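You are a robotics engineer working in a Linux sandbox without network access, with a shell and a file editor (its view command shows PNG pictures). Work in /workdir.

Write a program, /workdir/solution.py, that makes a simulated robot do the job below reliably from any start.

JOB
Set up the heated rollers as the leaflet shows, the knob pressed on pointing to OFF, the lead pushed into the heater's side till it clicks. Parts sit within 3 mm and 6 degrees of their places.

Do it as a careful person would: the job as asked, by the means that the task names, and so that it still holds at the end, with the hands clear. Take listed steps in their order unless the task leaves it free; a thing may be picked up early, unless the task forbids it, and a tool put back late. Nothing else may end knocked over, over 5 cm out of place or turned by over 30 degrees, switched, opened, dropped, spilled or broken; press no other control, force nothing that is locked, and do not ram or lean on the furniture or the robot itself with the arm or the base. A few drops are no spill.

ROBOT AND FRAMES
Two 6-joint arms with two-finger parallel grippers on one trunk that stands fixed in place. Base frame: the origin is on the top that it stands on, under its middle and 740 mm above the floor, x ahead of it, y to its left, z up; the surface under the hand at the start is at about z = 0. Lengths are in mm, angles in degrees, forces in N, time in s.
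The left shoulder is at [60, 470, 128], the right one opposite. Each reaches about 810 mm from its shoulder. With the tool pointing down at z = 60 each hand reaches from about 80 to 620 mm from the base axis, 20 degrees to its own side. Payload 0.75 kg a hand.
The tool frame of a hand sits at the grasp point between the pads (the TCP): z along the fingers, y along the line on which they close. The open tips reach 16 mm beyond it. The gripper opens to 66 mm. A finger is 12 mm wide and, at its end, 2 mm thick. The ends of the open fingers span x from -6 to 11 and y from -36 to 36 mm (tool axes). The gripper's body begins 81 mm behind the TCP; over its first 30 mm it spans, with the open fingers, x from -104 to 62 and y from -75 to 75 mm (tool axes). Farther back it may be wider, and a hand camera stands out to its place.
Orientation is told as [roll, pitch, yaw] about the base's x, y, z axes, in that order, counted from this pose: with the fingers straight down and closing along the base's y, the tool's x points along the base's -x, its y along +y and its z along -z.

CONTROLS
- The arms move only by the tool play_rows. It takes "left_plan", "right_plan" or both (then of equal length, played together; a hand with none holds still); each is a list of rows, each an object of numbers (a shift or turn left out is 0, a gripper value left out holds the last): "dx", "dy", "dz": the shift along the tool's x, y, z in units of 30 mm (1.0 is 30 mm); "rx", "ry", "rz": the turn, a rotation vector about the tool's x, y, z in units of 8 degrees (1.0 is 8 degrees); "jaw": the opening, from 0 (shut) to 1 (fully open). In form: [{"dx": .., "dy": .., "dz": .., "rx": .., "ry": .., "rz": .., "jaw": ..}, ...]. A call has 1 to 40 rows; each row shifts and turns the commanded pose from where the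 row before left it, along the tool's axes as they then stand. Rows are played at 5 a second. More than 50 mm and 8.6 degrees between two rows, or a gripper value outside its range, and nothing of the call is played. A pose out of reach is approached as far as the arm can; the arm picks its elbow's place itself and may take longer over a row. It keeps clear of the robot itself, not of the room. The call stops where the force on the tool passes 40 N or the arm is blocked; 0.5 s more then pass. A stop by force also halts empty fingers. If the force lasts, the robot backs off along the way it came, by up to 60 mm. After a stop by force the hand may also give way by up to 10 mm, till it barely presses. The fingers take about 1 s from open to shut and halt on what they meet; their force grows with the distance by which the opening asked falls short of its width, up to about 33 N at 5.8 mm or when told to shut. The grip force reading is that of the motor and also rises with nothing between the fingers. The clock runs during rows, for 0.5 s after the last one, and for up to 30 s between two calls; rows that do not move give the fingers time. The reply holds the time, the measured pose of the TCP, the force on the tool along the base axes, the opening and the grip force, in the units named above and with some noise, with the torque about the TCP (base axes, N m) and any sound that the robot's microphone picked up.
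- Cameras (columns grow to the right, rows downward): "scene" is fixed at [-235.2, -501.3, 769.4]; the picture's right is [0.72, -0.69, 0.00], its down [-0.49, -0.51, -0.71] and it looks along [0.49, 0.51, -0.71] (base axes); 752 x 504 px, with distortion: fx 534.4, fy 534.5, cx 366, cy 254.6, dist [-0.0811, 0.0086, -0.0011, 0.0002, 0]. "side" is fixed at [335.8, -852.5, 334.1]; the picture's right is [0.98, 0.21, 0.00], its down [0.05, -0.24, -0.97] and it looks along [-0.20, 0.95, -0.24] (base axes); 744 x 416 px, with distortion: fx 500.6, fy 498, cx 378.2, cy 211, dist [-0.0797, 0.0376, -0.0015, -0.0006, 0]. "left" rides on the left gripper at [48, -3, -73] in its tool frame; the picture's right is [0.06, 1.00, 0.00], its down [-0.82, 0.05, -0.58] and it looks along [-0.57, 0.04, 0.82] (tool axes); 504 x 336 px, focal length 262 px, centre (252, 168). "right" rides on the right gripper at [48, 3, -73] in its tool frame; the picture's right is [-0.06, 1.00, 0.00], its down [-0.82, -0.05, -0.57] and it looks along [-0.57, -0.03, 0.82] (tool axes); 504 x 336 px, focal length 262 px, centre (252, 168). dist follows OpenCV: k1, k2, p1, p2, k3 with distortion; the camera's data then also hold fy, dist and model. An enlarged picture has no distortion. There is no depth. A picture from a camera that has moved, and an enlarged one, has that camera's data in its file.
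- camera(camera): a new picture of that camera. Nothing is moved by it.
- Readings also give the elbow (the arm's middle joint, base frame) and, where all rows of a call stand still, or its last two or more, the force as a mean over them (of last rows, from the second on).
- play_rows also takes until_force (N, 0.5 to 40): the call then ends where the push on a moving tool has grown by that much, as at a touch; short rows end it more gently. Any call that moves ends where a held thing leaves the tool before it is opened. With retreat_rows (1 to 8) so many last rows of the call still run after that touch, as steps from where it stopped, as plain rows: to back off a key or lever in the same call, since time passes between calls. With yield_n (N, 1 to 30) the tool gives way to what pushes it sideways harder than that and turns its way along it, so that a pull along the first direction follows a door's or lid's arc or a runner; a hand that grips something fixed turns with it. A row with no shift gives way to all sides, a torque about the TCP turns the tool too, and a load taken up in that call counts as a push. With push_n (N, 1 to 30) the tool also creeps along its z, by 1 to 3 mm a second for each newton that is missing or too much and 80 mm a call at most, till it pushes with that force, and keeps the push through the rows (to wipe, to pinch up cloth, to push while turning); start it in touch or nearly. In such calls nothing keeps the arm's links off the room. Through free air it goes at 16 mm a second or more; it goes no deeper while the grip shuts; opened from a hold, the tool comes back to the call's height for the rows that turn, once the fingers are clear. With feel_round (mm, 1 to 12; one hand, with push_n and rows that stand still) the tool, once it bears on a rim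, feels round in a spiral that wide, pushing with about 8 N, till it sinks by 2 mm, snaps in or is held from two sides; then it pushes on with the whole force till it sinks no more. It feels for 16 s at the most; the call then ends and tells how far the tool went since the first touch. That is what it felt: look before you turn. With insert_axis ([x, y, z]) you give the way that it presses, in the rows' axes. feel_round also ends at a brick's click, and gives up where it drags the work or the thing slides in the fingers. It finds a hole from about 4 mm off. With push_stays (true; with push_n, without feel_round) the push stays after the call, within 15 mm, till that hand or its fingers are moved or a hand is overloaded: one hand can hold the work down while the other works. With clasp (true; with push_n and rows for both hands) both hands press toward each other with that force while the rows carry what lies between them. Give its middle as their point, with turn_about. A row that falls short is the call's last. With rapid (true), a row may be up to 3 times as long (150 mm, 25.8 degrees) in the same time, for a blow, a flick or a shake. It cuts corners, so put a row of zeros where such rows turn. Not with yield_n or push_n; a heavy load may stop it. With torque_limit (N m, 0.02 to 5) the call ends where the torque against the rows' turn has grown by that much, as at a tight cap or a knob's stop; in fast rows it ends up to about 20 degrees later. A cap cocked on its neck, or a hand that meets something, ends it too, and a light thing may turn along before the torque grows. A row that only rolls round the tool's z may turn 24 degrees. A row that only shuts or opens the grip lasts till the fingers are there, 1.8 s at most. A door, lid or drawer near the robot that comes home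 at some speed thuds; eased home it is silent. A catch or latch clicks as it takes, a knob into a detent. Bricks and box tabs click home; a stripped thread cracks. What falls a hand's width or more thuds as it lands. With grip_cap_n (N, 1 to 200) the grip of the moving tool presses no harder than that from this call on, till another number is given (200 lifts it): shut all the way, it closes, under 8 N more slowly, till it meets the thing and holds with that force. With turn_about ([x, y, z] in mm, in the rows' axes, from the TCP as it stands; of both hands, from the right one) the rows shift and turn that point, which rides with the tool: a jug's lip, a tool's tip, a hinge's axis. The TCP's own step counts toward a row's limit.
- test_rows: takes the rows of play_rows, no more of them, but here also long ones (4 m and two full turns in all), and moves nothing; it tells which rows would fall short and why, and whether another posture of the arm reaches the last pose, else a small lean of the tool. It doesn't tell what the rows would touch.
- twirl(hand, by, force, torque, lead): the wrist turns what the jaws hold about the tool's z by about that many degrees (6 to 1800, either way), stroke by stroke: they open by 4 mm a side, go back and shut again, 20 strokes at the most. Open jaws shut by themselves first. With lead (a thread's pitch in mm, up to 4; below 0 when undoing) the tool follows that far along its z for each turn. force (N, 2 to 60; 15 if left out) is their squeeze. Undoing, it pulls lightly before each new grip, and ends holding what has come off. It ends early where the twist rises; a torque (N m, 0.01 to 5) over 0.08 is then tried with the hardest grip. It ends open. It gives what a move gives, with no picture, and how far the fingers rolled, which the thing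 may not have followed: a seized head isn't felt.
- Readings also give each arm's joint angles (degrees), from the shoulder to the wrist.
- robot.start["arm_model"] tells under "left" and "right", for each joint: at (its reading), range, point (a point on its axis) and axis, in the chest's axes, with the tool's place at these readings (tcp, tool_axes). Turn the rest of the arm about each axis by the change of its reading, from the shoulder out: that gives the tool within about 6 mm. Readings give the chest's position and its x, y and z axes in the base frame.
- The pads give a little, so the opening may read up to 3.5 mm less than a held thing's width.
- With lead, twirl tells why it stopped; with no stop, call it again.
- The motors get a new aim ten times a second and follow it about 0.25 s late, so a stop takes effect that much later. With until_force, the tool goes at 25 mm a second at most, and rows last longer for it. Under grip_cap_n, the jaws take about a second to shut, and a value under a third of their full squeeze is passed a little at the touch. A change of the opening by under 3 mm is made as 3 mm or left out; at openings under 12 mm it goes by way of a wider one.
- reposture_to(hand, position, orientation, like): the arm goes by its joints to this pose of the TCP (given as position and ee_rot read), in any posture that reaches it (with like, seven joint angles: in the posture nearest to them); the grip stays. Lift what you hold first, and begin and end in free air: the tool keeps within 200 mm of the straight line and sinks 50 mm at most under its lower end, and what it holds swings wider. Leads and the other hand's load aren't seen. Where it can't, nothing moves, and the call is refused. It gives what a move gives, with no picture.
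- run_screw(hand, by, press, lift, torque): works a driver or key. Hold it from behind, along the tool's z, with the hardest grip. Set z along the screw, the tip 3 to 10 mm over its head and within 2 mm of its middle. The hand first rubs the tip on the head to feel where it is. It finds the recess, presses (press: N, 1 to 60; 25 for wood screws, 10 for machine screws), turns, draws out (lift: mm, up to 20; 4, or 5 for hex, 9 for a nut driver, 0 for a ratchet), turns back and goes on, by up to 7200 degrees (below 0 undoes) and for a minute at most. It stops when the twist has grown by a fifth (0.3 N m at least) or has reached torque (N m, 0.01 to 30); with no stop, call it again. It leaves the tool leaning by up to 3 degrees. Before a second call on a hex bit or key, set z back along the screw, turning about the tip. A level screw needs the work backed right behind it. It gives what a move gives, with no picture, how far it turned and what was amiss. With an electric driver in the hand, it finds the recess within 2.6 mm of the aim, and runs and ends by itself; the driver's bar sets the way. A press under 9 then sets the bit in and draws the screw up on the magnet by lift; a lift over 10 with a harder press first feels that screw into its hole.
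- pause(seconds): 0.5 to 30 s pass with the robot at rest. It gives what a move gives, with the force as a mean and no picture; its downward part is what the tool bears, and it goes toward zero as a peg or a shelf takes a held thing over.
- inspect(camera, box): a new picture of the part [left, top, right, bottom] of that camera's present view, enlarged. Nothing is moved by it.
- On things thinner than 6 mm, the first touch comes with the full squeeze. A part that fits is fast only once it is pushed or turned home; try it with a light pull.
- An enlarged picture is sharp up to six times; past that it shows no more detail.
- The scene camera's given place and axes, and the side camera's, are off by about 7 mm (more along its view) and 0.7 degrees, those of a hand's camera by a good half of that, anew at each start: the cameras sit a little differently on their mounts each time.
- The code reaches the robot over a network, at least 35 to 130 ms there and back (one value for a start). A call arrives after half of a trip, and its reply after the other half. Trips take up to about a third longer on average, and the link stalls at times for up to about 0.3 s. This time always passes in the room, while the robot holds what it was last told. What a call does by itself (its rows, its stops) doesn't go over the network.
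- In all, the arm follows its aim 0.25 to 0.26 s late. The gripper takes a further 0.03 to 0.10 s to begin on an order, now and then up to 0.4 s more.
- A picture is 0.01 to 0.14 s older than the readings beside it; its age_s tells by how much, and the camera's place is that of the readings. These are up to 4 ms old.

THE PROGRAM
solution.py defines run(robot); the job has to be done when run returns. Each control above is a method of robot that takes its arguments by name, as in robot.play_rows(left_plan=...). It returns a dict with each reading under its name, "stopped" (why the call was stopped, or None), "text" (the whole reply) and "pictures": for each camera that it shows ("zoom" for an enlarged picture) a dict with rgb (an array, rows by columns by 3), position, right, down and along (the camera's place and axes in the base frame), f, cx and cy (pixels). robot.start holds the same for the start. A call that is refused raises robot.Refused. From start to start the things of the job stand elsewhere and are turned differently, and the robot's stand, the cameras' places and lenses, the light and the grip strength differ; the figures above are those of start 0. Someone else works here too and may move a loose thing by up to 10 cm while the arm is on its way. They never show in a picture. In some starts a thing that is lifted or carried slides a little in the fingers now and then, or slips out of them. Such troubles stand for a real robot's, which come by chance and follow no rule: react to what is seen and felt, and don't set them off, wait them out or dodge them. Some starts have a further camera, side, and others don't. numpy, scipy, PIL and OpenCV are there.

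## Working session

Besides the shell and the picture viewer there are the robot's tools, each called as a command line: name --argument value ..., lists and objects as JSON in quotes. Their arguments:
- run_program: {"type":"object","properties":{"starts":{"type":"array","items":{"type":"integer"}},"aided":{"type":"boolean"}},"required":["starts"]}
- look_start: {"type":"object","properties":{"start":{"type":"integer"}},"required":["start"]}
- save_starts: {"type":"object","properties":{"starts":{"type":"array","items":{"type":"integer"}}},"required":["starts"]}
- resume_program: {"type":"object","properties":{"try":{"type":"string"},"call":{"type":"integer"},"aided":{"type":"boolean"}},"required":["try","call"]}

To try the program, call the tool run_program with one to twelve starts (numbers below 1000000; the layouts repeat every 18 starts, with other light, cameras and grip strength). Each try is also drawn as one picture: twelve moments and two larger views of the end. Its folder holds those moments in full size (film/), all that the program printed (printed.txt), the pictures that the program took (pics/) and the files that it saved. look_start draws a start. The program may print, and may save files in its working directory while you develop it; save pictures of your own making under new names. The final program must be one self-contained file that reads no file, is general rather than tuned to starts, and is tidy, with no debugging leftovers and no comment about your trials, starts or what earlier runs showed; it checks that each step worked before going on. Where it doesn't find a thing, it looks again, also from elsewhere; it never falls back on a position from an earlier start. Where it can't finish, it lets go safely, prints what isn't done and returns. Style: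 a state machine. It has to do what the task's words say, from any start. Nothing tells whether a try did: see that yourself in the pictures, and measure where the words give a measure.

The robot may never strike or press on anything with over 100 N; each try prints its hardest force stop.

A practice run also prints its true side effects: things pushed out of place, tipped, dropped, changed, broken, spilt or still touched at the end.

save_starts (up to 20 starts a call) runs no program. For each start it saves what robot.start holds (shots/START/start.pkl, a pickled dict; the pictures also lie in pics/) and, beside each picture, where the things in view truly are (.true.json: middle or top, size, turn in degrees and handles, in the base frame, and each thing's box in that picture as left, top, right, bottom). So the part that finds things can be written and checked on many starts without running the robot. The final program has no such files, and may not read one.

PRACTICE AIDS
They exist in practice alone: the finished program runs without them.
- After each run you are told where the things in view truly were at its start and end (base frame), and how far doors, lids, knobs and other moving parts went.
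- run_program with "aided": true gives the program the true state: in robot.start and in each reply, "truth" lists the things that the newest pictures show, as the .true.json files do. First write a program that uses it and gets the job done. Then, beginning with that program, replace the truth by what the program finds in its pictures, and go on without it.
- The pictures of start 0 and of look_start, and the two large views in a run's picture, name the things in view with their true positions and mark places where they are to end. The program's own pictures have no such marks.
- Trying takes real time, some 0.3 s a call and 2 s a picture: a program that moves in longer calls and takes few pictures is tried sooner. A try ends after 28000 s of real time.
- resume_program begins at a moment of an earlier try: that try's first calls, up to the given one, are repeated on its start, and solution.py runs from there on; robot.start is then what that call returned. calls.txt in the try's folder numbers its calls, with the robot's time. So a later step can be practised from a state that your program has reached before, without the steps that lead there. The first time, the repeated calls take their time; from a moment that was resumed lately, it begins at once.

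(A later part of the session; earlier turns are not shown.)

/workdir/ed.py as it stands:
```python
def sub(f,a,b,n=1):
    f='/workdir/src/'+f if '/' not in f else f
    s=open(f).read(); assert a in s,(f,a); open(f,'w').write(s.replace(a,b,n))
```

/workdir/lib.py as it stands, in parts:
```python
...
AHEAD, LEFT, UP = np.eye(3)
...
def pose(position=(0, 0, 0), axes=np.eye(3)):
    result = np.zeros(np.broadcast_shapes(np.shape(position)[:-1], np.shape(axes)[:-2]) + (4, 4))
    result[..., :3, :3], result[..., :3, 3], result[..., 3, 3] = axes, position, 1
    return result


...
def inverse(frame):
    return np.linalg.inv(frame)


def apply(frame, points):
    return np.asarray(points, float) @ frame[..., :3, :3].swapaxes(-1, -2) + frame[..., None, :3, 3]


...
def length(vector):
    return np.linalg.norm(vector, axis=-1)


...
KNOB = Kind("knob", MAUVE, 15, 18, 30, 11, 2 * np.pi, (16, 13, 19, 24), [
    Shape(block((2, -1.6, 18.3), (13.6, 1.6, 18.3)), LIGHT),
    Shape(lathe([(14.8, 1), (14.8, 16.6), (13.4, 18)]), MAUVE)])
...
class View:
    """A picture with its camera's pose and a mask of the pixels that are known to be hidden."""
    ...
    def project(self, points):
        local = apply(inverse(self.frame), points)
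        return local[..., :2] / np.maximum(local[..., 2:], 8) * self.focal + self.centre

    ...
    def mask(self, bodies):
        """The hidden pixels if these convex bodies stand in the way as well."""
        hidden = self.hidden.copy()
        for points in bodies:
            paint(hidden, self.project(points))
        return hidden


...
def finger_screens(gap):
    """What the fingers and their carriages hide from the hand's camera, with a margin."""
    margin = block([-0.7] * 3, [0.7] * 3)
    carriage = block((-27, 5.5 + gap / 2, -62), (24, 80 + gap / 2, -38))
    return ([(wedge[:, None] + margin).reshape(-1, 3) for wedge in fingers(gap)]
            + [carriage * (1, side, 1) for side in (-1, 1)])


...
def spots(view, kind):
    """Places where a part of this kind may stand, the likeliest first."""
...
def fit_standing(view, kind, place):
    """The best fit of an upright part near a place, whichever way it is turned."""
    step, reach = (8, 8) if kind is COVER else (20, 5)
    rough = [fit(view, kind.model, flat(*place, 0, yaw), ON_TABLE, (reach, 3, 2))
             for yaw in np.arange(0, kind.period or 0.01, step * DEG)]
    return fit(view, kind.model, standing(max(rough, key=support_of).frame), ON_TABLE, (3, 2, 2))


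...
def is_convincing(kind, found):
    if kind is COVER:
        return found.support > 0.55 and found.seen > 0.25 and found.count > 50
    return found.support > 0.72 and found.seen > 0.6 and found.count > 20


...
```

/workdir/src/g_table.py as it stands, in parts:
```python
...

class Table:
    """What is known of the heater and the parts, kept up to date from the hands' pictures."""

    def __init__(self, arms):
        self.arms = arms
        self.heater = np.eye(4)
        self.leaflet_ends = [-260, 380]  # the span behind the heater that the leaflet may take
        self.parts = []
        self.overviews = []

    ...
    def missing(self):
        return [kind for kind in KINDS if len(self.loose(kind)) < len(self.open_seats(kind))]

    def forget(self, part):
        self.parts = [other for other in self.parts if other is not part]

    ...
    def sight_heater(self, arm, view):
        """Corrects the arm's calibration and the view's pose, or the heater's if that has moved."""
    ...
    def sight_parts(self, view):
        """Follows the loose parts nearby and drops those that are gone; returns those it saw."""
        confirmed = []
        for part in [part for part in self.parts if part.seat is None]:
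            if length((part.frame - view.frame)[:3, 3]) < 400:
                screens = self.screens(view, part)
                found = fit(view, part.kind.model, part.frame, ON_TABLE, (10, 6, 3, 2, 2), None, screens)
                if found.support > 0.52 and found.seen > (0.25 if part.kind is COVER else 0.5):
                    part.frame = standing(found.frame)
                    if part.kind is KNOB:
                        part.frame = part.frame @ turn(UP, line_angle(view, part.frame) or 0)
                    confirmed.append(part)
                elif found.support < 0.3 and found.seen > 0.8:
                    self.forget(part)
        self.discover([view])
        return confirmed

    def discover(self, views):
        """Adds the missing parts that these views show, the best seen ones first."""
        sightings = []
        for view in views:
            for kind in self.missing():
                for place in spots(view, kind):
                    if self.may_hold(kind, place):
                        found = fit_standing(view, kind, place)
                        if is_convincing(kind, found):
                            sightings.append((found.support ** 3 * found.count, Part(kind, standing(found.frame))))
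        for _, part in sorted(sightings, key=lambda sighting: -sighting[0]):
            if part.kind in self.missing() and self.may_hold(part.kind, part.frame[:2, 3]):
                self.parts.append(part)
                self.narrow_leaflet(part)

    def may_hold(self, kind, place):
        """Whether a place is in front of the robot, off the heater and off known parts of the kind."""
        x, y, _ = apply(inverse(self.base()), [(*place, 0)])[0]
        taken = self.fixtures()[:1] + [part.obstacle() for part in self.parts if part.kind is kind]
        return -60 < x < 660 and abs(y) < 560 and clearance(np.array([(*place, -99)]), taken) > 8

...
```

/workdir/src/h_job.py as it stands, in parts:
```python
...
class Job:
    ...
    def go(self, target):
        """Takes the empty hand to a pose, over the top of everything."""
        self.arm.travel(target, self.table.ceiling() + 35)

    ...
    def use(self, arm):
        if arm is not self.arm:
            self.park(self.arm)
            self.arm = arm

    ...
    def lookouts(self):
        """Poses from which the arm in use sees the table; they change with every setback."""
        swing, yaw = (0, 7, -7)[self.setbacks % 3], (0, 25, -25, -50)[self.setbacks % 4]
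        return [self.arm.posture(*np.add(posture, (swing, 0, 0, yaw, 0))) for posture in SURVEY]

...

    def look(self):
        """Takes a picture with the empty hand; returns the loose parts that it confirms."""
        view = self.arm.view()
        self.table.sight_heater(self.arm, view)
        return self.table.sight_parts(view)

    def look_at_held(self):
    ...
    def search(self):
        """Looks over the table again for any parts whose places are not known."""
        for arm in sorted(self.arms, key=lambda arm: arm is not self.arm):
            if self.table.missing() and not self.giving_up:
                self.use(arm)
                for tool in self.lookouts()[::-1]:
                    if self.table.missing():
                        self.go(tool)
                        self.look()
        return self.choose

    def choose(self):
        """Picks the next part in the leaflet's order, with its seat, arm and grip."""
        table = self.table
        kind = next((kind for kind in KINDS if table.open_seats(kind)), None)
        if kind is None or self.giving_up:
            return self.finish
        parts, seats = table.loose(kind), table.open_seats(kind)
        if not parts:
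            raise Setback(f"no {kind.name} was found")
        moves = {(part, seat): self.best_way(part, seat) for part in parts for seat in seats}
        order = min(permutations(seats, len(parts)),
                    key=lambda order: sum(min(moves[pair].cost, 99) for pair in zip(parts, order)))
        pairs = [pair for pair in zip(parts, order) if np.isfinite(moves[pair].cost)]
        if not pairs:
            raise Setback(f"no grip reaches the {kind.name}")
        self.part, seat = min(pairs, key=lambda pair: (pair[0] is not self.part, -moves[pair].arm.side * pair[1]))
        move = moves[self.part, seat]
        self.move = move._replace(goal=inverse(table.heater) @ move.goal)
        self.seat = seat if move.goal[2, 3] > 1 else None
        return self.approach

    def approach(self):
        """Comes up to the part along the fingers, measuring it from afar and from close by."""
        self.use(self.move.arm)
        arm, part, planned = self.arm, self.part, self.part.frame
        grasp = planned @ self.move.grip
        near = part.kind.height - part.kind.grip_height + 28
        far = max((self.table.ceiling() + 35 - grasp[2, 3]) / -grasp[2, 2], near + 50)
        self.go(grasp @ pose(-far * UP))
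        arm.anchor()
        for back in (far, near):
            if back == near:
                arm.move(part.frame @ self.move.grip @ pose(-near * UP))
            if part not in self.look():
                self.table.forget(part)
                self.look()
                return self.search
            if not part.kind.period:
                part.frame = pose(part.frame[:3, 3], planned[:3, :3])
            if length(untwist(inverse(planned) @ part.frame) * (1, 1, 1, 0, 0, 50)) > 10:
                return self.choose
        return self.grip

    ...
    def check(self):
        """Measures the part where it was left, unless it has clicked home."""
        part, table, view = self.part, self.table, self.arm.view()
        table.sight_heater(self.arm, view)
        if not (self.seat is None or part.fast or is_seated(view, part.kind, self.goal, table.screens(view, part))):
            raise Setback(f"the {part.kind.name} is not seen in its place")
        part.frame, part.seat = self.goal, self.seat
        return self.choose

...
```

```bash
cd /workdir && ls runs/026_start119 runs/026_start119/pics | tail -50 && cat mont.py res.py dev.py dev2.py && cat src/e_find.py
```

```text
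324_right.json
324_right.png
327_right.json
327_right.png
332_right.json
332_right.png
338_right.json
338_right.png
342_left.json
342_left.png
344_left.json
344_left.png
345_left.json
345_left.png
347_left.json
347_left.png
349_left.json
349_left.png
353_left.json
353_left.png
356_left.json
356_left.png
359_left.json
359_left.png
362_left.json
362_left.png
365_left.json
365_left.png
368_left.json
368_left.png
372_left.json
372_left.png
375_left.json
375_left.png
378_left.json
378_left.png
381_left.json
381_left.png
384_left.json
384_left.png
387_left.json
387_left.png
391_left.json
391_left.png
394_left.json
394_left.png
397_left.json
397_left.png
400_left.json
400_left.png
import sys
from PIL import Image, ImageDraw
def mont(files,out,cols=2,scale=1.0,label=True):
    ims=[Image.open(f).convert('RGB') if isinstance(f,str) else Image.fromarray(f) for f in files]
    ims=[i.resize((int(i.width*scale),int(i.height*scale)),Image.LANCZOS) if scale!=1 else i for i in ims]
    w=max(i.width for i in ims);h=max(i.height for i in ims)
    rows=(len(ims)+cols-1)//cols
    m=Image.new('RGB',(w*cols,h*rows))
    for k,i in enumerate(ims):
        m.paste(i,((k%cols)*w,(k//cols)*h))
        if label and isinstance(files[k],str):
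            d=ImageDraw.Draw(m); t='/'.join(files[k].replace('/pics','').split('/')[-2:])
            d.rectangle([(k%cols)*w,(k//cols)*h+h-12,(k%cols)*w+6*len(t),(k//cols)*h+h],fill='black'); d.text(((k%cols)*w,(k//cols)*h+h-12),t,fill='yellow')
    m.save(out)
if __name__=='__main__':
    mont(sys.argv[4:],sys.argv[1],int(sys.argv[2]),float(sys.argv[3]))
import sys,pickle,base64,zlib,subprocess,numpy as np
# res.py "RUN:CALL,RUN:CALL" extra.py...  -> solution.py that resumes at a choose state (picked by matching joint readings)
S=[]
for rc in sys.argv[1].split(','):
    run,n=rc.split(':'); st,L=pickle.load(open(f'runs/{run}/log.pkl','rb'))
    snap=[e for e in L if e['k']=='state' and e['n']==int(n) and e['name']=='choose'][0]['snap']
    last=[e for e in L if e['k']=='call' and e['n']<=int(n) and 'time' in e['reply']][-1]['reply']
    st=dict(st); st['pictures']={h:dict(st['pictures'][h],rgb=np.zeros((336,504,3),np.uint8)) for h in('left','right')}
    S.append((st,snap,np.r_[last['left_position'],last['right_position']],int(n)))
blob=base64.b64encode(zlib.compress(pickle.dumps(S))).decode()
open('/tmp/res_part.py','w').write('''
import base64,zlib
_S=_pickle.loads(zlib.decompress(base64.b64decode("%s")))
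def _resumed(robot):
    r=robot.pause(seconds=.5)
    st,snap,_,n=min(_S,key=lambda s:length(s[2]-np.r_[r['left_position'],r['right_position']]))
    robot.start=st; robot.n=n+1; j=Job(robot); _J[0]=j
    j.table.heater=snap['heater']; j.table.parts=[Part(KINDS[k],f,s) for k,f,s in snap['parts']]; j.arm=j.arms[snap['arm']]
    for a,d,c in zip(j.arms,snap['arms'],snap['cal']):
        a.__dict__.update(d); a.calibration.values,a.calibration.sightings=c; a.read(r)
    if '_experiment' in globals(): return _experiment(j)
    j.survey=lambda: j.choose
    j.run()
run=_wrap(_resumed)
'''%blob)
subprocess.run(['./build.sh','dev.py','dev2.py',*sys.argv[2:],'/tmp/res_part.py'])


# ================================================================ development logging
import pickle as _pickle, traceback as _tb
_LOG = []
class _Proxy:
    def __init__(s, r): s._r = r; s.start = r.start; s.Refused = r.Refused; s.n = 0; s.truth = r.start.get('truth'); s.time = 0
    def __getattr__(s, name):
        def call(**k):
            try: rep = getattr(s._r, name)(**k)
            except s._r.Refused as e:
                _LOG.append(dict(k='refused', name=name, args=k, text=str(e))); raise
            if s.time > 1300: raise RuntimeError("dev time guard")
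            s.n += 1; s.truth = rep.get('truth', s.truth); s.time = rep.get('time', s.time)
            _LOG.append(dict(k='call', n=s.n, name=name, args=k, reply=rep)); return rep
        return call
_follow = Arm.follow
def _f(s, path, free=True, *a, **k):
    q0, b0 = s.joints.copy(), s.bias.copy()
    try: return _follow(s, path, free, *a, **k)
    finally: _LOG.append(dict(k='follow', n=s.robot.n, arm=s.name, q0=q0, path=np.array(path), q=s.joints.copy(), way=s.way.copy(), bias=b0, aim=backward(s.aim), free=free, tool=s.tool, want=s.calibration.tool(path[-1])))
Arm.follow = _f
def _wrap(fn):
    def run(robot):
        robot = _Proxy(robot)
        try: fn(robot)
        except Exception: print(_tb.format_exc()[-900:])
        finally: _pickle.dump((robot.start, _LOG), open('log.pkl', 'wb'))
    return run
_TXT=[]; _J=[None]
def _f1(x): return '['+' '.join('%.1f'%v for v in np.ravel(x))+']'
def _tw(T): return _f1(untwist(T)/np.r_[1,1,1,DEG,DEG,DEG])
def _say(*a):
    r=_J[0].robot; _TXT.append('%d %.0f '%(r.n,r.time)+' '.join(map(str,a))); open('log.txt','a').write(_TXT[-1]+'\n')
_TN={'large roller':'large heated roller','medium roller':'medium heated roller','small roller':'small heated roller','pin cup':'pin cup','knob':'heat knob','cover':'clear cover','lead':'lead connector'}
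def _truth(j,kind,frame):
    T=j.robot.truth
    if not T: return ''
    H=[t for t in j.robot.start['truth'] if t['name']=='roller heater'][0]; H=np.array(H['centre'])*[1,1,0]
    c=apply(frame,[(6*(kind is LEAD),0,kind.height/2)])[0]; T=[t for t in T if t['name']==_TN[kind.name]]
    if not T: return 'T?'
    t=min(T,key=lambda t:length(t['centre']-H-c))
    return 'T-me %s tilt %s yaw %.0f'%(_f1(t['centre']-H-c),t.get('tilt'),wrap(t.get('yaw',0)*DEG+np.pi/2-yaw_of(frame),kind.period or .001)/DEG)
_fit=fit
def fit(view,model,frame,spread,reaches=(6,4,2,2),pivot=None,screens=()):
    import sys
    f=_fit(view,model,frame,spread,reaches,pivot,screens); who=sys._getframe(1).f_code.co_name; j=_J[0]
    if who not in('<listcomp>','fit_standing','adjust_camera','<genexpr>','fit_from') and j:
        kind=next((k for k in KINDS if k.model is model),None)
        _LOG.append(dict(k='fit',n=j.robot.n,who=who,kind=kind and kind.name,cam=view.frame.copy(),frame=frame,out=tuple(f),spread=spread,reaches=reaches,pivot=pivot,screens=[np.float32(s[::3]) for s in screens],tool=j.arm.tool,gap=j.arm.gap,balance=j.arm.balance,arm=j.arm.name,mount=j.arm.mount))
        if kind is None:
            t=j.arm.tool; _say('   ',who,'sup %.2f n %d'%(f.support,f.count),'at tool',_tw(inverse(pose(t[:3,3]))@f.frame@inverse(frame)@pose(t[:3,3])))
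        elif who!='sight_parts' or (j.part and frame is j.part.frame): _say('   ',who,kind.name,'sup %.2f seen %.2f'%(f.support,f.seen),_tw(inverse(pose(frame[:3,3]))@f.frame@inverse(frame)@pose(frame[:3,3])),_truth(j,kind,f.frame))
    return f
def _state(name):
    fn=getattr(Job,name)
    def g(s):
        _J[0]=s; _say(name.upper())
        _LOG.append(dict(k='state',n=s.robot.n,name=name,snap=_snap(s)))
        try: r=fn(s)
        except Exception as e: _say('   SETBACK',repr(e)); raise
        if name=='survey': _say('found',len(s.table.parts),'missing',[k.name for k in s.table.missing()])
        if name=='choose' and s.move: _say('  ',s.part.kind.name,_f1(s.part.frame[:3,3]),'seat',s.seat,s.move.arm.name,'cost %.1f tilt %.0f'%(s.move.cost,180-lean_of(s.move.grip)/DEG),'q',_f1(s.move.arm.calibration.joints(s.goal@s.move.grip)/DEG))
        if name=='check': _say('   RESULT',s.part.kind.name,s.part.seat,_truth(s,s.part.kind,s.goal))
        return r
    setattr(Job,name,g)
def _snap(s):
    import copy
    return copy.deepcopy(dict(heater=s.table.heater,parts=[(KINDS.index(p.kind),p.frame,p.seat) for p in s.table.parts],arm=s.arms.index(s.arm),arms=[dict(aim=a.aim,way=a.way,bias=a.bias,mount=a.mount,balance=a.balance) for a in s.arms],cal=[(a.calibration.values,a.calibration.sightings) for a in s.arms]))
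for _n in 'survey search choose approach grip carry set_down steady hover gauge align enter point lower withdraw press release check recover finish inspect'.split():
    if hasattr(Job,_n): _state(_n)
_follow2=Arm.follow
def _f2(s,path,free=True,*a,**k):
    try: return _follow2(s,path,free,*a,**k)
    finally:
        j=_J[0]; r=[e for e in _LOG[-4:] if e['k']=='call'][-1]['reply']
        if j.part and j.part.held is not None:
            P=s.tool@j.part.held; W=s.calibration.tool(path[-1])@j.part.held
            _say('      mv' if free else '      push','to goal',_f1(P[:3,3]-j.goal[:3,3]),'lag',_f1(P[:3,3]-W[:3,3]),*([] if free else ['rot',_f1(untwist(P@inverse(W))[3:]/DEG),'F',_f1(r[s.name+'_wrist_force']),_f1(a[0]) if a else '']))
Arm.follow=_f2
_play=Arm.play
def _p(s,rows,**k):
    try: return _play(s,rows,**k)
    finally:
        r=_LOG[-1].get('reply',{})
        extra=[l for l in r.get('text','').split('\n') if not l.startswith(('stops so','time','left_','right_','chest','left joints','right joints'))]
        if extra or r.get('stopped'): _say('      HEARD',extra,r.get('stopped'))
        if rows[0].get('jaw')==0: _say('      gap',s.gap,r.get(s.name+'_finger_force'))
Arm.play=_p
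_fh=fit_held
def fit_held(view,kind,tool,held):
    f=_fh(view,kind,tool,held); d=untwist(inverse(tool@held)@f.frame)
    if length(f.frame[:3,3]-[e for e in _LOG[-3:] if e['k']=='fit'][-1]['out'][0][:3,3])>1e-6: _say('    SLID sup %.2f'%f.support,_tw(inverse(tool@held)@f.frame),_truth(_J[0],kind,f.frame))
    return f
_mh=Table.move_heater
def _m(s,frame): _mh(s,frame); _say('    HEATER MOVED',_tw(s.heater))
Table.move_heater=_m
_fg=Table.forget
def _g(s,part): _fg(s,part); _say('    FORGET',part.kind.name,_f1(part.frame[:3,3]))
Table.forget=_g
_nl=Table.narrow_leaflet
def _nn(s,part): _nl(s,part); _say('    FOUND',part.kind.name,_f1(part.frame[:3,3]))
Table.narrow_leaflet=_nn
_la=line_angle
def line_angle(view,knob):
    a=_la(view,knob); _say('    LINE',a if a is None else '%.1f'%(a/DEG),_truth(_J[0],KNOB,knob@turn(UP,a or 0))); return a
run=_wrap(run)
# ---------------------------------------------------------------- finding things in a view

ON_TABLE = leeway((10, 10, 0.5), (0.3, 0.3, 20))
# Ways in which a part may have slid between the pads, along and about the tool's axes.
SLIDES = np.array([(x, 0, z, 0, pitch * DEG, 0) for x in (-4, 0, 4) for z in (-3, 2, 7) for pitch in (-12, 0, 12)])


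def ground(view, height, step, extent=480):
    """The view as seen from above on a level plane: its points, channels and visible cells."""
    ticks = np.arange(-extent, extent, step)
    points = np.stack(np.meshgrid(ticks + view.frame[0, 3], ticks + view.frame[1, 3], height), -1)[:, :, 0]
    pixels = view.project(points)
    return points, channels(view.sample(pixels)), is_clear(view.hidden, pixels)


def has_colour(levels, colour):
    pink, purple, teal, yellow = np.moveaxis(levels[..., :4], -1, 0)
    if colour == PINK:
        return (pink > 0.35) & (pink > purple) & (purple > 0)
    if colour == PURPLE:
        return (purple > 0.45) & (purple > pink) & (pink > 0)
    if colour == TEAL:
        return (teal > 0.3) & (abs(purple) < 0.4)
    return (yellow > 0.6) & (pink < 0.65)


def ring_mean(image, inner, outer):
    """The mean of the image over a ring round each cell; the radii are in cells."""
    ticks = np.arange(-int(outer), int(outer) + 1)
    radius = np.hypot(*np.meshgrid(ticks, ticks))
    kernel = ((radius >= inner) & (radius <= outer)).astype(np.float32)
    return cv2.filter2D(image.astype(np.float32), -1, kernel / kernel.sum())


def find_heater(view, screens=()):
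    """The heater's pose as fitted in a view whose own pose is only roughly known, or None."""
    step, half = 4, 24
    points, levels, clear = ground(view, TRAY_TOP, step)
    discs = np.dstack([ring_mean(has_colour(levels, colour) & clear, 0, DISC_RADIUS[colour] / step)
                       for colour in POSTS])
    guesses = []
    for yaw in np.arange(0, 360, 6) * DEG:
        pattern = np.zeros((2 * half + 1, 2 * half + 1, 3), np.float32)
        for colour, places in POSTS.items():
            cells = np.round(np.subtract(places, TRAY) @ rot(UP * yaw)[:2, :2].T / step).astype(int) + half
            pattern[cells[:, 1], cells[:, 0], colour] = 1
        _, score, _, (column, row) = cv2.minMaxLoc(cv2.matchTemplate(discs, pattern, cv2.TM_CCORR))
        guesses.append((score, flat(*points[row + half, column + half, :2], 0, yaw) @ inverse(flat(*TRAY))))
    guesses.sort(key=lambda guess: -guess[0])
    for score, frame in guesses[:3]:
        if score > 2:
            found = fit(view, HEATER, frame, leeway(30, 6), (8, 6, 4, 3, 2, 2), view.frame, screens)
            if found.support > 0.65 and found.count > 160:
                return found
    return None


def spots(view, kind):
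    """Places where a part of this kind may stand, the likeliest first."""
    step = 2
    height, disc, inner, outer = kind.spot
    points, levels, clear = ground(view, height, step, 400)

    def within(image):
        return ring_mean(image, 0, disc / step)

    def around(image):
        return ring_mean(image, inner / step, outer / step)

    if kind is LEAD:
        grey = (abs(levels[..., :4]).max(-1) < 0.2) & clear
        score = (within(levels[..., DARK]) - around(levels[..., DARK])) * (within(grey) > 0.9)
    elif kind is CUP:
        score = (within(levels[..., DARK]) - around(levels[..., DARK])) * (around(has_colour(levels, YELLOW)) > 0.6)
    elif kind.colour == MAUVE:
        mauve = np.clip(np.minimum(levels[..., PINK], levels[..., PURPLE]), 0, 0.2) * clear
        mauve *= levels[..., :2].max(-1) < 0.65
        score = 5 * (within(mauve) - around(mauve))
    else:
        coloured = has_colour(levels, kind.colour) & clear
        score = (around(coloured) - within(coloured)) * (around(coloured) > 0.6)
    peaks = (score > 0.25) & (score == cv2.dilate(score, np.ones((15, 15))))
    return points[peaks][np.argsort(-score[peaks])[:5], :2]


def fit_standing(view, kind, place):
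    """The best fit of an upright part near a place, whichever way it is turned."""
    step, reach = (8, 8) if kind is COVER else (20, 5)
    rough = [fit(view, kind.model, flat(*place, 0, yaw), ON_TABLE, (reach, 3, 2))
             for yaw in np.arange(0, kind.period or 0.01, step * DEG)]
    return fit(view, kind.model, standing(max(rough, key=support_of).frame), ON_TABLE, (3, 2, 2))


def fit_held(view, kind, tool, held):
    """The fit of a gripped part: where it was in the fingers, unless it has clearly slid."""
    pad, rest = tool @ pose(PAD), pose(-PAD) @ held
    still = fit(view, kind.model, pad @ rest, leeway(0.35, 0.2), (4, 2, 2), pad)
    if still.support > 0.8:
        return still
    slid = max((fit(view, kind.model, pad @ slide @ rest, leeway((2, 0.5, 2), (1, 4, 1)), (8, 5, 3, 2, 2), pad)
                for slide in twist(SLIDES)), key=support_of)
    return slid if slid.support - still.support > max(0.2, (1 - still.support) / 2) else still


def line_angle(view, knob):
    """By how much the knob's white line is turned from where this pose has it; None if not seen."""
    def fit_from(angle):
        return fit(view, KNOB.model[:1], knob @ turn(UP, angle), leeway((1, 1, 0), (0, 0, 10)), (5, 3, 2, 2))

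    rough = max(map(fit_from, np.arange(0, 360, 15) * DEG), key=support_of)
    found = fit_from(yaw_of(inverse(knob) @ rough.frame))
    return yaw_of(inverse(knob) @ found.frame) if found.support > 0.7 and found.seen > 0.6 else None


def squeezed(kind, held):
    """A part's pose in the tool's frame once the pads have centred it and turned it to lie flat."""
    across = held[1, :3] * ((0, 1, 0) if kind is LEAD else (1, 1, 0))
    turned = pose(PAD, rot(np.cross(held[:3, :3] @ across / length(across), LEFT))) @ pose(-PAD) @ held
    return shifted(turned, -turned[1, 3] * LEFT)


def is_seated(view, kind, goal, screens):
    """Whether a part's uppermost shape is seen where its seat puts it."""
    found = fit(view, kind.model[:1], goal, leeway((3, 3, 0.3), (0, 0, 5)), (3, 2, 2), None, screens)
    miss = inverse(goal) @ found.frame
    return found.support > 0.42 and length(miss[:3, 3]) < 2.6 and (kind is not KNOB or abs(yaw_of(miss)) < 5.5 * DEG)


def is_convincing(kind, found):
    if kind is COVER:
        return found.support > 0.55 and found.seen > 0.25 and found.count > 50
    return found.support > 0.72 and found.seen > 0.6 and found.count > 20
```

```bash
cd /workdir && P=runs/026_start119/pics && python mont.py v/a.png 3 1 $P/342_left.png $P/344_left.png $P/345_left.png $P/347_left.png $P/349_left.png $P/353_left.png; cat src/c_view.py
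```

```text
# ---------------------------------------------------------------- measuring in pictures

# support: the share of the visible outline that was found; seen: the visible share of it.
Fit = namedtuple("Fit", "frame information support seen count")


def channels(rgb):
    """Colour measures, scaled so that a step of 0.25 in any of them is a clear edge."""
    r, g, b = np.moveaxis(rgb, -1, 0)
    total = r + g + b + 30
    light, mauve = np.log(total), ((r + b) / 2 - g) / total
    return np.stack([4 * (r - g) / total, 5 * (b - g) / total, 4 * (g - r) / total,
                     4 * ((r + g) / 2 - b) / total, 12 * mauve - 0.3 * light,
                     25 * mauve - light, -light, 1.5 * np.log(rgb.min(-1) + 10)], -1)


class View:
    """A picture with its camera's pose and a mask of the pixels that are known to be hidden."""

    def __init__(self, picture, frame, balance):
        self.image = cv2.GaussianBlur(picture["rgb"].astype(np.float32), (0, 0), 0.6) * balance
        self.focal = picture["f"]
        self.centre = np.array([picture["cx"], picture["cy"]]) - 0.5
        self.frame = frame
        self.hidden = np.ones(self.image.shape[:2], np.uint8)
        self.hidden[3:-3, 3:-3] = 0

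    def project(self, points):
        local = apply(inverse(self.frame), points)
        return local[..., :2] / np.maximum(local[..., 2:], 8) * self.focal + self.centre

    def sample(self, pixels):
        return cv2.remap(self.image, pixels.astype(np.float32), None, cv2.INTER_LINEAR,
                         borderMode=cv2.BORDER_REPLICATE)

    def mask(self, bodies):
        """The hidden pixels if these convex bodies stand in the way as well."""
        hidden = self.hidden.copy()
        for points in bodies:
            paint(hidden, self.project(points))
        return hidden


def paint(mask, pixels):
    cv2.fillConvexPoly(mask, cv2.convexHull(np.round(pixels).astype(np.int32)), 1)


def is_clear(mask, pixels):
    index = np.clip(np.round(pixels).astype(int), 0, np.array(mask.shape[::-1]) - 1)
    return mask[index[..., 1], index[..., 0]] == 0


def outline(view, model, frame, hidden):
    """Points on the model's visible edges, their outward normals in the picture, their channels,
    and the share of the edges that nothing but the model itself hides."""
    corners = [view.project(apply(frame, shape.points)) for shape in model]
    alike = {channel: np.zeros_like(hidden) for channel in {shape.channel for shape in model}}
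    for shape, pixels in zip(model, corners):
        paint(alike[shape.channel], pixels)
    nearer, rows = np.zeros_like(hidden), []
    for shape, pixels in zip(model, corners):
        if shape.channel is not None:
            ring = cv2.convexHull(pixels.astype(np.float32), returnPoints=False).ravel()
            ring = np.r_[ring, ring[0]]
            sides = np.diff(pixels[ring], axis=0)
            along = np.r_[0, np.cumsum(length(sides))]
            count = int(np.clip(along[-1] / 3, 20, 400))
            place = np.interp((np.arange(count) + 0.5) / count * along[-1], along, np.arange(len(ring)))
            side = np.minimum(place.astype(int), len(sides) - 1)
            first, last = shape.points[ring[side]], shape.points[ring[side + 1]]
            points = first + (place - side)[:, None] * (last - first)
            normals = sides[side, ::-1] * (1, -1) / (length(sides[side])[:, None] + 1e-9)
            on_edge = view.project(apply(frame, points))
            free = is_clear(nearer, on_edge) & is_clear(alike[shape.channel], on_edge + 2 * normals)
            rows.append(np.c_[points, normals, np.full(count, shape.channel)][free])
        paint(nearer, pixels)
    rows = np.concatenate(rows)
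    free = is_clear(hidden, view.project(apply(frame, rows[:, :3])))
    return rows[free, :3], rows[free, 3:5], rows[free, 5].astype(int), free.sum() / max(len(free), 1)


def find_edges(view, pixels, normals, channel, reach):
    """The strongest fall of each channel along each normal, and whether it is a clear edge."""
    half = 4
    offsets = np.arange(-2 * reach - half, 2 * reach + half + 1) / 2
    colours = view.sample(pixels[:, None] + offsets[:, None] * normals[:, None])
    row = np.arange(len(pixels))
    likeness = -3 * length(np.log((colours + 10) / (colours[:, :1] + 10)))
    level = np.dstack([channels(colours), likeness])[row, :, channel]
    fall = (level[:, :-2 * half] - level[:, 2 * half:]
            + level[:, 2:2 - 2 * half] - level[:, 2 * half - 2:-2]) / 2
    best = np.argmax(fall * (1 - 0.4 * (offsets[half:-half] / reach) ** 2), 1)
    across = colours[row[:, None], best[:, None] + np.arange(2 * half + 1)]
    across = across - across[:, -1:]
    inside = (across * across[:, :1]).sum(-1) / ((across[:, :1] ** 2).sum(-1) + 1e-6)
    shift = offsets[best] + (np.clip(inside, 0, 1).sum(1) - 0.5) / 2
    return pixels + shift[:, None] * normals, fall[row, best] > 0.2


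def fit(view, model, frame, spread, reaches=(6, 4, 2, 2), pivot=None, screens=()):
    """Moves a model onto its edges in the view, by about spread along and about pivot's axes.

    A seventh value lets the whole outline swell or shrink a little, as gloss and shade make it.
    """
    pivot = frame if pivot is None else pivot
    rest, hidden = inverse(pivot) @ frame, view.mask(screens)
    change, prior = np.zeros(7), np.r_[spread, 0.3] ** -2.0
    nudges = np.r_[np.zeros((1, 6)), np.eye(6) * 1e-4]
    for reach in reaches:
        now = pivot @ twist(change[:6]) @ rest
        points, normals, channel, seen = outline(view, model, now, hidden)
        if len(points) < 8:
            return Fit(frame, np.zeros((6, 6)), 0.0, 0.0, 0)
        edges, clear = find_edges(view, view.project(apply(now, points)), normals, channel, reach)
        clear &= is_clear(hidden, edges)
        for _ in range(4):
            trials = view.project(apply(pivot @ twist(change[:6] + nudges) @ rest, points))
            miss = ((trials - edges) * normals).sum(-1)
            slope, miss = np.r_[(miss[1:] - miss[0]) / 1e-4, np.ones((1, len(points)))], miss[0] + change[6]
            weighted = slope * clear / (1 + (miss / (0.4 * reach)) ** 2) ** 2
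            information = weighted @ slope.T
            change -= np.linalg.solve(information + np.diag(prior), weighted @ miss + change * prior)
    found = clear & (abs(miss) < 1)
    swell = information[6, :6]
    return Fit(pivot @ twist(change[:6]) @ rest,
               information[:6, :6] - np.outer(swell, swell) / (information[6, 6] + prior[6]),
               found.mean(), seen, int(found.sum()))


def support_of(found):
    return found.support
```

View /workdir/v/a.png

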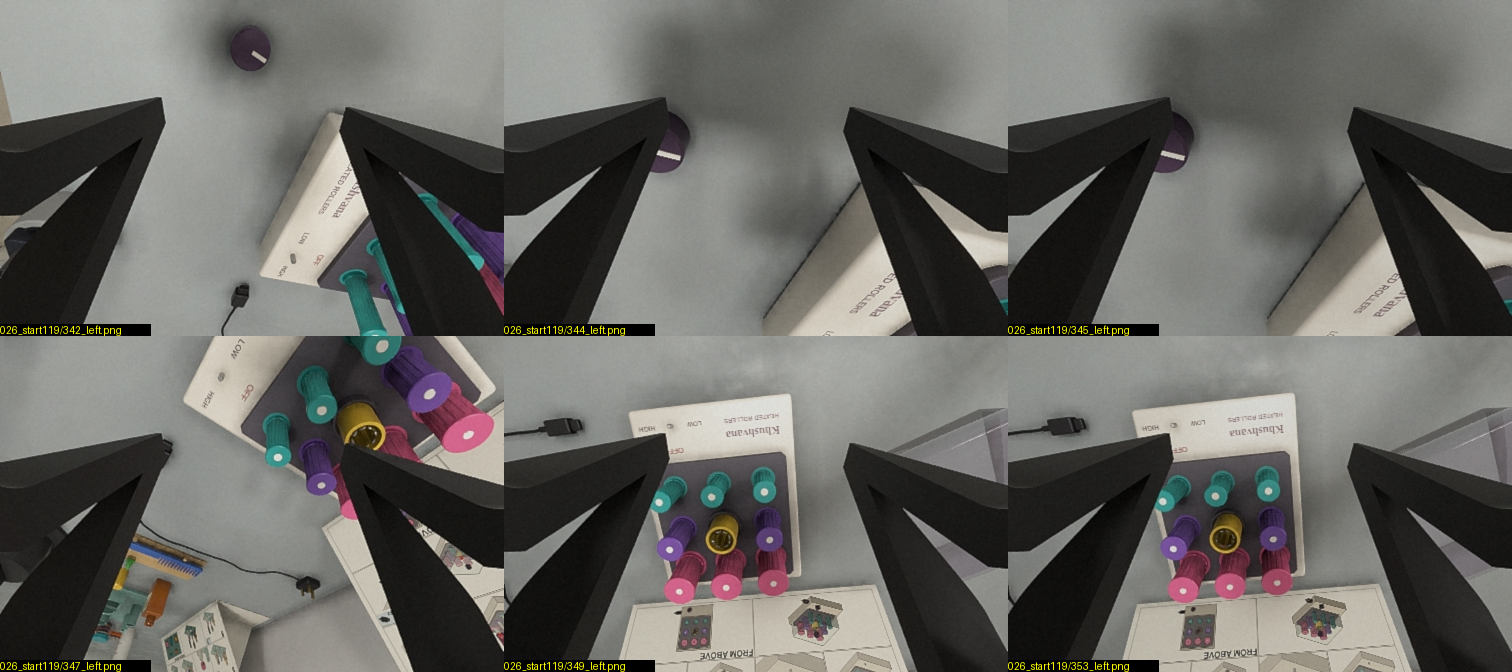

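```bash
cd /workdir && cat dv.py | head -40; cat runs/026_start119/pics/349_left.json; cat > z1.py <<'E'
from lib import *
import json,sys
from PIL import Image
from dv import *
def load(f):
    j=json.load(open(f+'.json')); j['rgb']=np.array(Image.open(f+'.png').convert('RGB')); return j
p=load('runs/026_start119/pics/349_left')
cam=pose(p['position'],Rotation.from_matrix(np.c_[p['right'],p['down'],p['along']]).as_matrix())
col=p['rgb'][:40].reshape(-1,3)+1.; bal=np.median(col.mean(1)[:,None]/col,0).astype(np.float32); print(bal)
v=View(p,cam,bal)
ax=np.array([[.06,1,0],[-.82,.05,-.58],[-.57,.04,.82]]).T
tool=cam@inverse(pose((48,-3,-73),Rotation.from_matrix(ax).as_matrix()))
v.hidden=v.mask(apply(tool,q) for q in finger_screens(66))
for s in spots(v,KNOB):
    f=fit_standing(v,KNOB,s); print(s,v.project(apply(f.frame,[(0,0,18)])),f.support,f.seen,f.count,is_convincing(KNOB,f))
E
python z1.py
```

```text
import pickle, numpy as np, cv2, sys
from lib import *
from mont import mont
np.set_printoptions(precision=2,suppress=True,linewidth=200)
def draw(v,items,scale=2,crop=None,gain=1.0,mask=False):
    im=np.clip(v.image*gain,0,255).astype(np.uint8)
    if mask:
        e=cv2.morphologyEx(v.hidden,cv2.MORPH_GRADIENT,np.ones((2,2),np.uint8))>0; im[e]=(0,120,255)
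    im=cv2.resize(im,None,fx=scale,fy=scale,interpolation=cv2.INTER_CUBIC)
    for it in items:
        model,frame=it[:2]
        pts,n,ch,_=outline(v,model,frame,v.mask(it[2] if len(it)>2 else ()))
        if not len(pts): continue
        px=v.project(apply(frame,pts)); e,ok=find_edges(v,px,n,ch,2); ok&=length(e-px)<1
        for u,o in zip(px,ok):
            x,y=np.round((u+.5)*scale-.5).astype(int); im[y:y+1+(scale>1),x:x+1+(scale>1)]=(0,255,0) if o else (255,0,0)
    if crop: im=im[crop[1]*scale:crop[3]*scale,crop[0]*scale:crop[2]*scale]
    return im
def read_pose(r,h): return pose(r[h+'_position'],Rotation.from_euler('xyz',r[h+'_ee_rot'],degrees=True).as_matrix()@np.diag([-1.,1,-1]))
def cam_pose(p): return pose(p['position'],Rotation.from_matrix(np.c_[p['right'],p['down'],p['along']]).as_matrix())
NAMES={'large heated roller':'large roller','medium heated roller':'medium roller','small heated roller':'small roller','pin cup':'pin cup','heat knob':'knob','clear cover':'cover','lead connector':'lead'}
class Fake:
    def __init__(s,st): s.start=st
def load(run): return pickle.load(open(f'runs/{run}/log.pkl','rb'))
def shots(L):
    last=None
    for e in L:
        if e['k']!='call': continue
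        if 'time' in e['reply']: last=e['reply']
        if e['name']=='camera': h=e['args']['camera']; yield h,e['reply']['pictures'][h],last,e
def layout(s):
    import json,glob; T={}
    for f in glob.glob(f'shots/{s%18}/pics/*.true.json'):
        for t in json.load(open(f))['things']: T[t['name'],tuple(t['centre'])]=t
    return list(T.values())

def fits(L,kind=False,who=None):
    pics={e['n']:e for e in L if e['k']=='call' and e['name']=='camera'}
    for e in L:
        if e['k']=='fit' and (kind is False or e['kind']==kind) and (who is None or e['who']==who) and e['n'] in pics:
{"position": [241.0, 175.4, 383.4], "right": [0.1183, 0.9928, 0.0186], "down": [0.9325, -0.1175, 0.3414], "along": [0.3411, -0.023, -0.9397], "f": 261.7, "cx": 252.0, "cy": 168.0, "age_s": 0.052}[1.   0.99 1.01]
[615.  225.4] [[300.26 292.43]] 0.717948717948718 1.0 28 False
[431.   63.4] [[191.21 213.94]] 0.4 1.0 16 False
[639.  259.4] [[318.14 297.75]] 0.425 1.0 17 False
[487.  145.4] [[252.31 232.99]] 0.325 1.0 13 False
[447.  147.4] [[239.37 215.84]] 0.2926829268292683 1.0 12 False
```

```bash
cd /workdir && cat ed.py && cat > e26.py <<'E'
from ed import sub
sub('src/g_table.py','''class Table:
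    """What is known''','''NEARBY = 400  # up to this distance from the camera, a single view of a part is trusted


class Table:
    """What is known''')
sub('src/g_table.py','if length((part.frame - view.frame)[:3, 3]) < 400:','if length((part.frame - view.frame)[:3, 3]) < NEARBY:')
sub('src/g_table.py','self.discover([view])','self.discover([view], NEARBY)')
sub('src/g_table.py','''    def discover(self, views):
        """Adds the missing parts that these views show, the best seen ones first."""''','''    def discover(self, views, within=np.inf):
        """Adds the missing parts that these views show within a distance, the best seen ones first."""''')
sub('src/g_table.py','''                    if self.may_hold(kind, place):
                        found''','''                    if self.may_hold(kind, place) and length((*place, 0) - view.frame[:3, 3]) < within:
                        found''')
sub('src/h_job.py','''        """Looks over the table again for any parts whose places are not known."""
        for arm in sorted(self.arms, key=lambda arm: arm is not self.arm):
            if self.table.missing() and not self.giving_up:
                self.use(arm)
                for tool in self.lookouts()[::-1]:
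                    if self.table.missing():
                        self.go(tool)
                        self.look()
        return self.choose
''','''        """Looks over the whole table again if the place of any part is not known."""
        if self.table.missing() and not self.giving_up:
            self.searches += 1
            views = []
            for arm in sorted(self.arms, key=lambda arm: arm is not self.arm):
                self.use(arm)
                for tool in self.lookouts()[::-1]:
                    self.go(tool)
                    views.append(self.sight())
            self.table.discover(views)
        return self.choose
''')
sub('src/h_job.py','''    def look(self):
        """Takes a picture with the empty hand; returns the loose parts that it confirms."""
        view = self.arm.view()
        self.table.sight_heater(self.arm, view)
        return self.table.sight_parts(view)
''','''    def sight(self):
        """A view from the empty hand, its pose corrected by the heater."""
        view = self.arm.view()
        self.table.sight_heater(self.arm, view)
        return view

    def look(self):
        """Looks at the loose parts nearby; returns those that are seen in their known places."""
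        return self.table.sight_parts(self.sight())
''')
sub('src/h_job.py','''        part, table, view = self.part, self.table, self.arm.view()
        table.sight_heater(self.arm, view)
''','''        part, table, view = self.part, self.table, self.sight()
''')
sub('src/h_job.py','''        if not pairs:
            raise''','''        if not pairs:
            for part in parts:
                table.forget(part)
            raise''')
sub('src/h_job.py','''                self.table.forget(part)
                self.look()
                return self.search''','''                self.table.forget(part)
                self.go(grasp @ pose(-far * UP))
                self.look()
                return self.search''')
E
python e26.py; grep -n "setbacks" src/h_job.py; cat fake.py | head -90; cat inj2.py
```

```text
def sub(f,a,b,n=1):
    f='/workdir/src/'+f if '/' not in f else f
    s=open(f).read(); assert a in s,(f,a); open(f,'w').write(s.replace(a,b,n))
30:        self.steps = self.setbacks = 0
40:                self.setbacks += 1
51:        return self.steps > MAX_STEPS or self.setbacks > MAX_SETBACKS
101:        swing, yaw = (0, 7, -7)[self.setbacks % 3], (0, 25, -25, -50)[self.setbacks % 4]
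"""crude offline robot: python fake.py LAYOUT [event...]  events: slip:NAME:ROWS[:lie]  move:NAME  jam:NAME:N  heater:CALL"""
import sys,os,importlib.util,time
from dv import *
import lib
COL={'large roller':(200,70,120),'medium roller':(120,80,185),'small roller':(40,160,150),'pin cup':(220,170,50),'knob':(90,62,95),'cover':(90,62,95),'lead':(45,45,45)}
CC={PINK:COL['large roller'],PURPLE:COL['medium roller'],TEAL:COL['small roller']}
class Sim:
    class Refused(Exception): pass
    def __init__(s,lay,events=(),seed=0):
        s.start=pickle.load(open(f'/workdir/shots/{lay}/start.pkl','rb')); T=layout(lay); s.rng=np.random.default_rng(seed); s.ev=[e.split(':') for e in events]
        s.H=flat(*[t['centre'] for t in T if t['name']=='roller heater'][0][:2]); s.parts=[]
        for t in T:
            if t['name'] in NAMES:
                k=kind_of(NAMES[t['name']]); s.parts.append(Part(k,flat(*t['centre'][:2],0,t['yaw']*DEG+np.pi/2)@pose((-6*(k is LEAD),0,0))))
        s.A={h:Arm(Fake(s.start),h) for h in('left','right')}; s.t=0; s.n=0; s.minclear=(99,)
        for a in s.A.values(): a.aim=forward(a.joints+trailing(a.joints,a.way)); a.part=None; a.rows=0
    def reply(s,stopped=None,text=''):
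        r=dict(time=s.t,stopped=stopped,text='time'+text); s.n+=1
        for h,a in s.A.items():
            t=a.tool; r[h+'_position']=t[:3,3]; r[h+'_ee_rot']=Rotation.from_matrix(t[:3,:3]@FINGERS_DOWN).as_euler('xyz',degrees=True); r[h+'_finger_gap']=a.gap; r[h+'_wrist_force']=np.zeros(3)
        return r
    def servo(s,a):
        q=backward(shifted(a.aim,s.rng.normal(0,.3,3))); q0=q
        for _ in range(2): q=q0-trailing(q,np.zeros(6))
        fr=trailing(q,np.ones(6))-trailing(q,np.zeros(6)); a.joints=np.clip(a.joints,q-fr,q+fr)
        tip=apply(inverse(s.H)@a.tool,[TIP])[0]
        if not a.part and (abs(tip[:2])<BODY_HALF).all() and tip[2]<44: a.joints=a.calibration.joints(shifted(a.tool,UP*(44-tip[2])))
        if a.part:
            a.part.frame=a.tool@a.part.held; low=a.part.body()[:,2].min()
            if low<0: a.joints=a.calibration.joints(shifted(a.tool,-UP*low)); a.part.frame=a.tool@a.part.held
    def event(s,what,kind):
        return next((e for e in s.ev if e[0]==what and kind.name.startswith(e[1])),None)
    def reposture_to(s,hand,position,orientation,like):
        a=s.A[hand]; a.aim=pose(position-a.shoulder,Rotation.from_euler('xyz',orientation,degrees=True).as_matrix()@FINGERS_DOWN); s.servo(a); s.t+=1; return s.reply()
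    def pause(s,seconds): return s.reply()
    def drop(s,a,lie=False):
        p=a.part; a.part=None; p.held=None
        for i,g in enumerate(SEATS[p.kind]):
            if length((s.H@g-p.frame)[:3,3])<4: p.frame=pose((s.H@g)[:3,3],standing(p.frame)[:3,:3]); p.seat=i; return
        lie=lie or lean_of(p.frame)>.5; p.frame=standing(p.frame)
        while (abs((inverse(s.H)@p.frame)[:2,3])<np.add(BODY_HALF,p.kind.radius+40*lie)).all(): p.frame=shifted(p.frame,(-5,0,0))
        if lie:
            p.frame=p.frame@turn(UP,s.rng.uniform(0,7))@pose((0,0,p.kind.width/2))@turn(LEFT,np.pi/2)@pose((0,0,-p.kind.height/2)); f=p.frame
            while min(length(o.body().mean(0)[:2]-p.body().mean(0)[:2])-o.kind.radius for o in s.parts if o is not p)<45 or (abs((inverse(s.H)@p.frame)[:2,3])<np.add(BODY_HALF,65)).all(): p.frame=shifted(f,s.rng.normal(0,50,3)*(1,1,0))
    def play_rows(s,left_plan=None,right_plan=None,**o):
        a=s.A['left' if left_plan else 'right']; text=''; assert len(left_plan or right_plan)<=40
        for r in left_plan or right_plan:
            v=np.array([r.get(k,0) for k in('dx','dy','dz','rx','ry','rz')])*np.r_[30,30,30,[8*DEG]*3]; assert length(v[:3])<50 and length(v[3:])<8.6*DEG and np.isfinite(v).all()
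            a.aim=a.aim@twist(v); s.t+=.2
            if v.any(): s.servo(a)
            if 'jaw' in r:
                g=r['jaw']*66
                if a.part and g>a.part.kind.width: s.drop(a)
                if not a.part:
                    for p in s.parts:
                        l=apply(inverse(p.frame)@a.tool,[PAD])[0]
                        if g<p.kind.width and length(l[:2])<11 and 0<l[2]<p.kind.height+3:
                            a.part=p; p.seat=None; p.held=squeezed(p.kind,inverse(a.tool)@p.frame); a.rows=0; p.frame=a.tool@p.held
                a.gap=a.part.kind.width-1.3 if a.part else g
            pts=apply(a.tool,hand_points(a.gap))
            for p in s.parts:
                if p is not a.part and length(apply(inverse(p.frame)@a.tool,[PAD])[0,:2])>30 and lean_of(p.frame)<.5:
                    s.minclear=min(s.minclear,(float(clearance(pts,[p.obstacle()])),p.kind.name,s.n))
                    if a.part and a.part.kind is not COVER: s.minclear=min(s.minclear,(float(clearance(a.part.body(),[p.obstacle()])),'held-'+p.kind.name,s.n))
                e=s.event('move',p.kind)
                if e and s.n>60 and p.seat is None and not a.part and length((a.tool-p.frame)[:3,3])<p.kind.height+float(e[2]):
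                    s.ev.remove(e); f=p.frame
                    while p.frame is f or min(length((o.frame-p.frame)[:2,3])-o.kind.radius for o in s.parts if o is not p)<p.kind.radius+15 or (abs((inverse(s.H)@p.frame)[:2,3])<np.add(BODY_HALF,p.kind.radius*1.4+10)).all() or length(p.frame[:2,3])<90: p.frame=shifted(f,s.rng.uniform(-70,70,3)*(1,1,0))
            s.minclear=min(s.minclear,(float(pts[:,2].min()+3),'table',s.n))
            if a.part:
                p=a.part; a.rows+=1; e=s.event('slip',p.kind)
                if e and a.rows>int(e[2]): s.ev.remove(e); s.drop(a,len(e)>3); a.gap=0; return s.reply('it left the fingers')
                e=s.event('slide',p.kind)
                if e and a.rows>int(e[2]): s.ev.remove(e); p.held=pose(PAD+(1,0,4))@turn(LEFT,6*DEG)@pose(-PAD)@p.held
                for g in SEATS[p.kind]:
                    g=s.H@g; d=length(ENTRY[p.kind]); out=g[:3,:3]@ENTRY[p.kind]/d; off=(p.frame-g)[:3,3]; e=s.event('jam',p.kind); lim=d if e else 0
                    if length(np.cross(off,out))<15 and off@out<lim:
                        a.joints=a.calibration.joints(pose(g[:3,3]+lim*out,a.last[:3,:3])@inverse(p.held)); p.frame=a.tool@p.held; a.jam=True
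                        if not e and off@out<-8: text='\nheard: snap'
                    elif e and getattr(a,'jam',0) and off@out>d+6:
                        a.jam=False; e[2]=int(e[2])-1
                        if not e[2]: s.ev.remove(e)
                a.last=p.frame
            else: a.jam=False
        for e in s.ev:
            if e[0]=='heater' and s.n>int(e[1]):
                s.ev.remove(e); new=s.H@flat(-12,25,0,.1)
                for p in s.parts:
                    if p.seat is not None: p.frame=new@inverse(s.H)@p.frame
                s.H=new

_ca=Job.carry; _done=set()
def _ca2(s):
    k=s.part.kind
    if k not in _done and k in (SMALL,KNOB,COVER,LEAD,LARGE):
        _done.add(k); _say('   INJECT DROP',k.name); a=s.arm
        a.jaws(k.width+8); a.move(shifted(a.tool,45*UP)); a.jaws(0)
    return _ca(s)
Job.carry=_ca2
```

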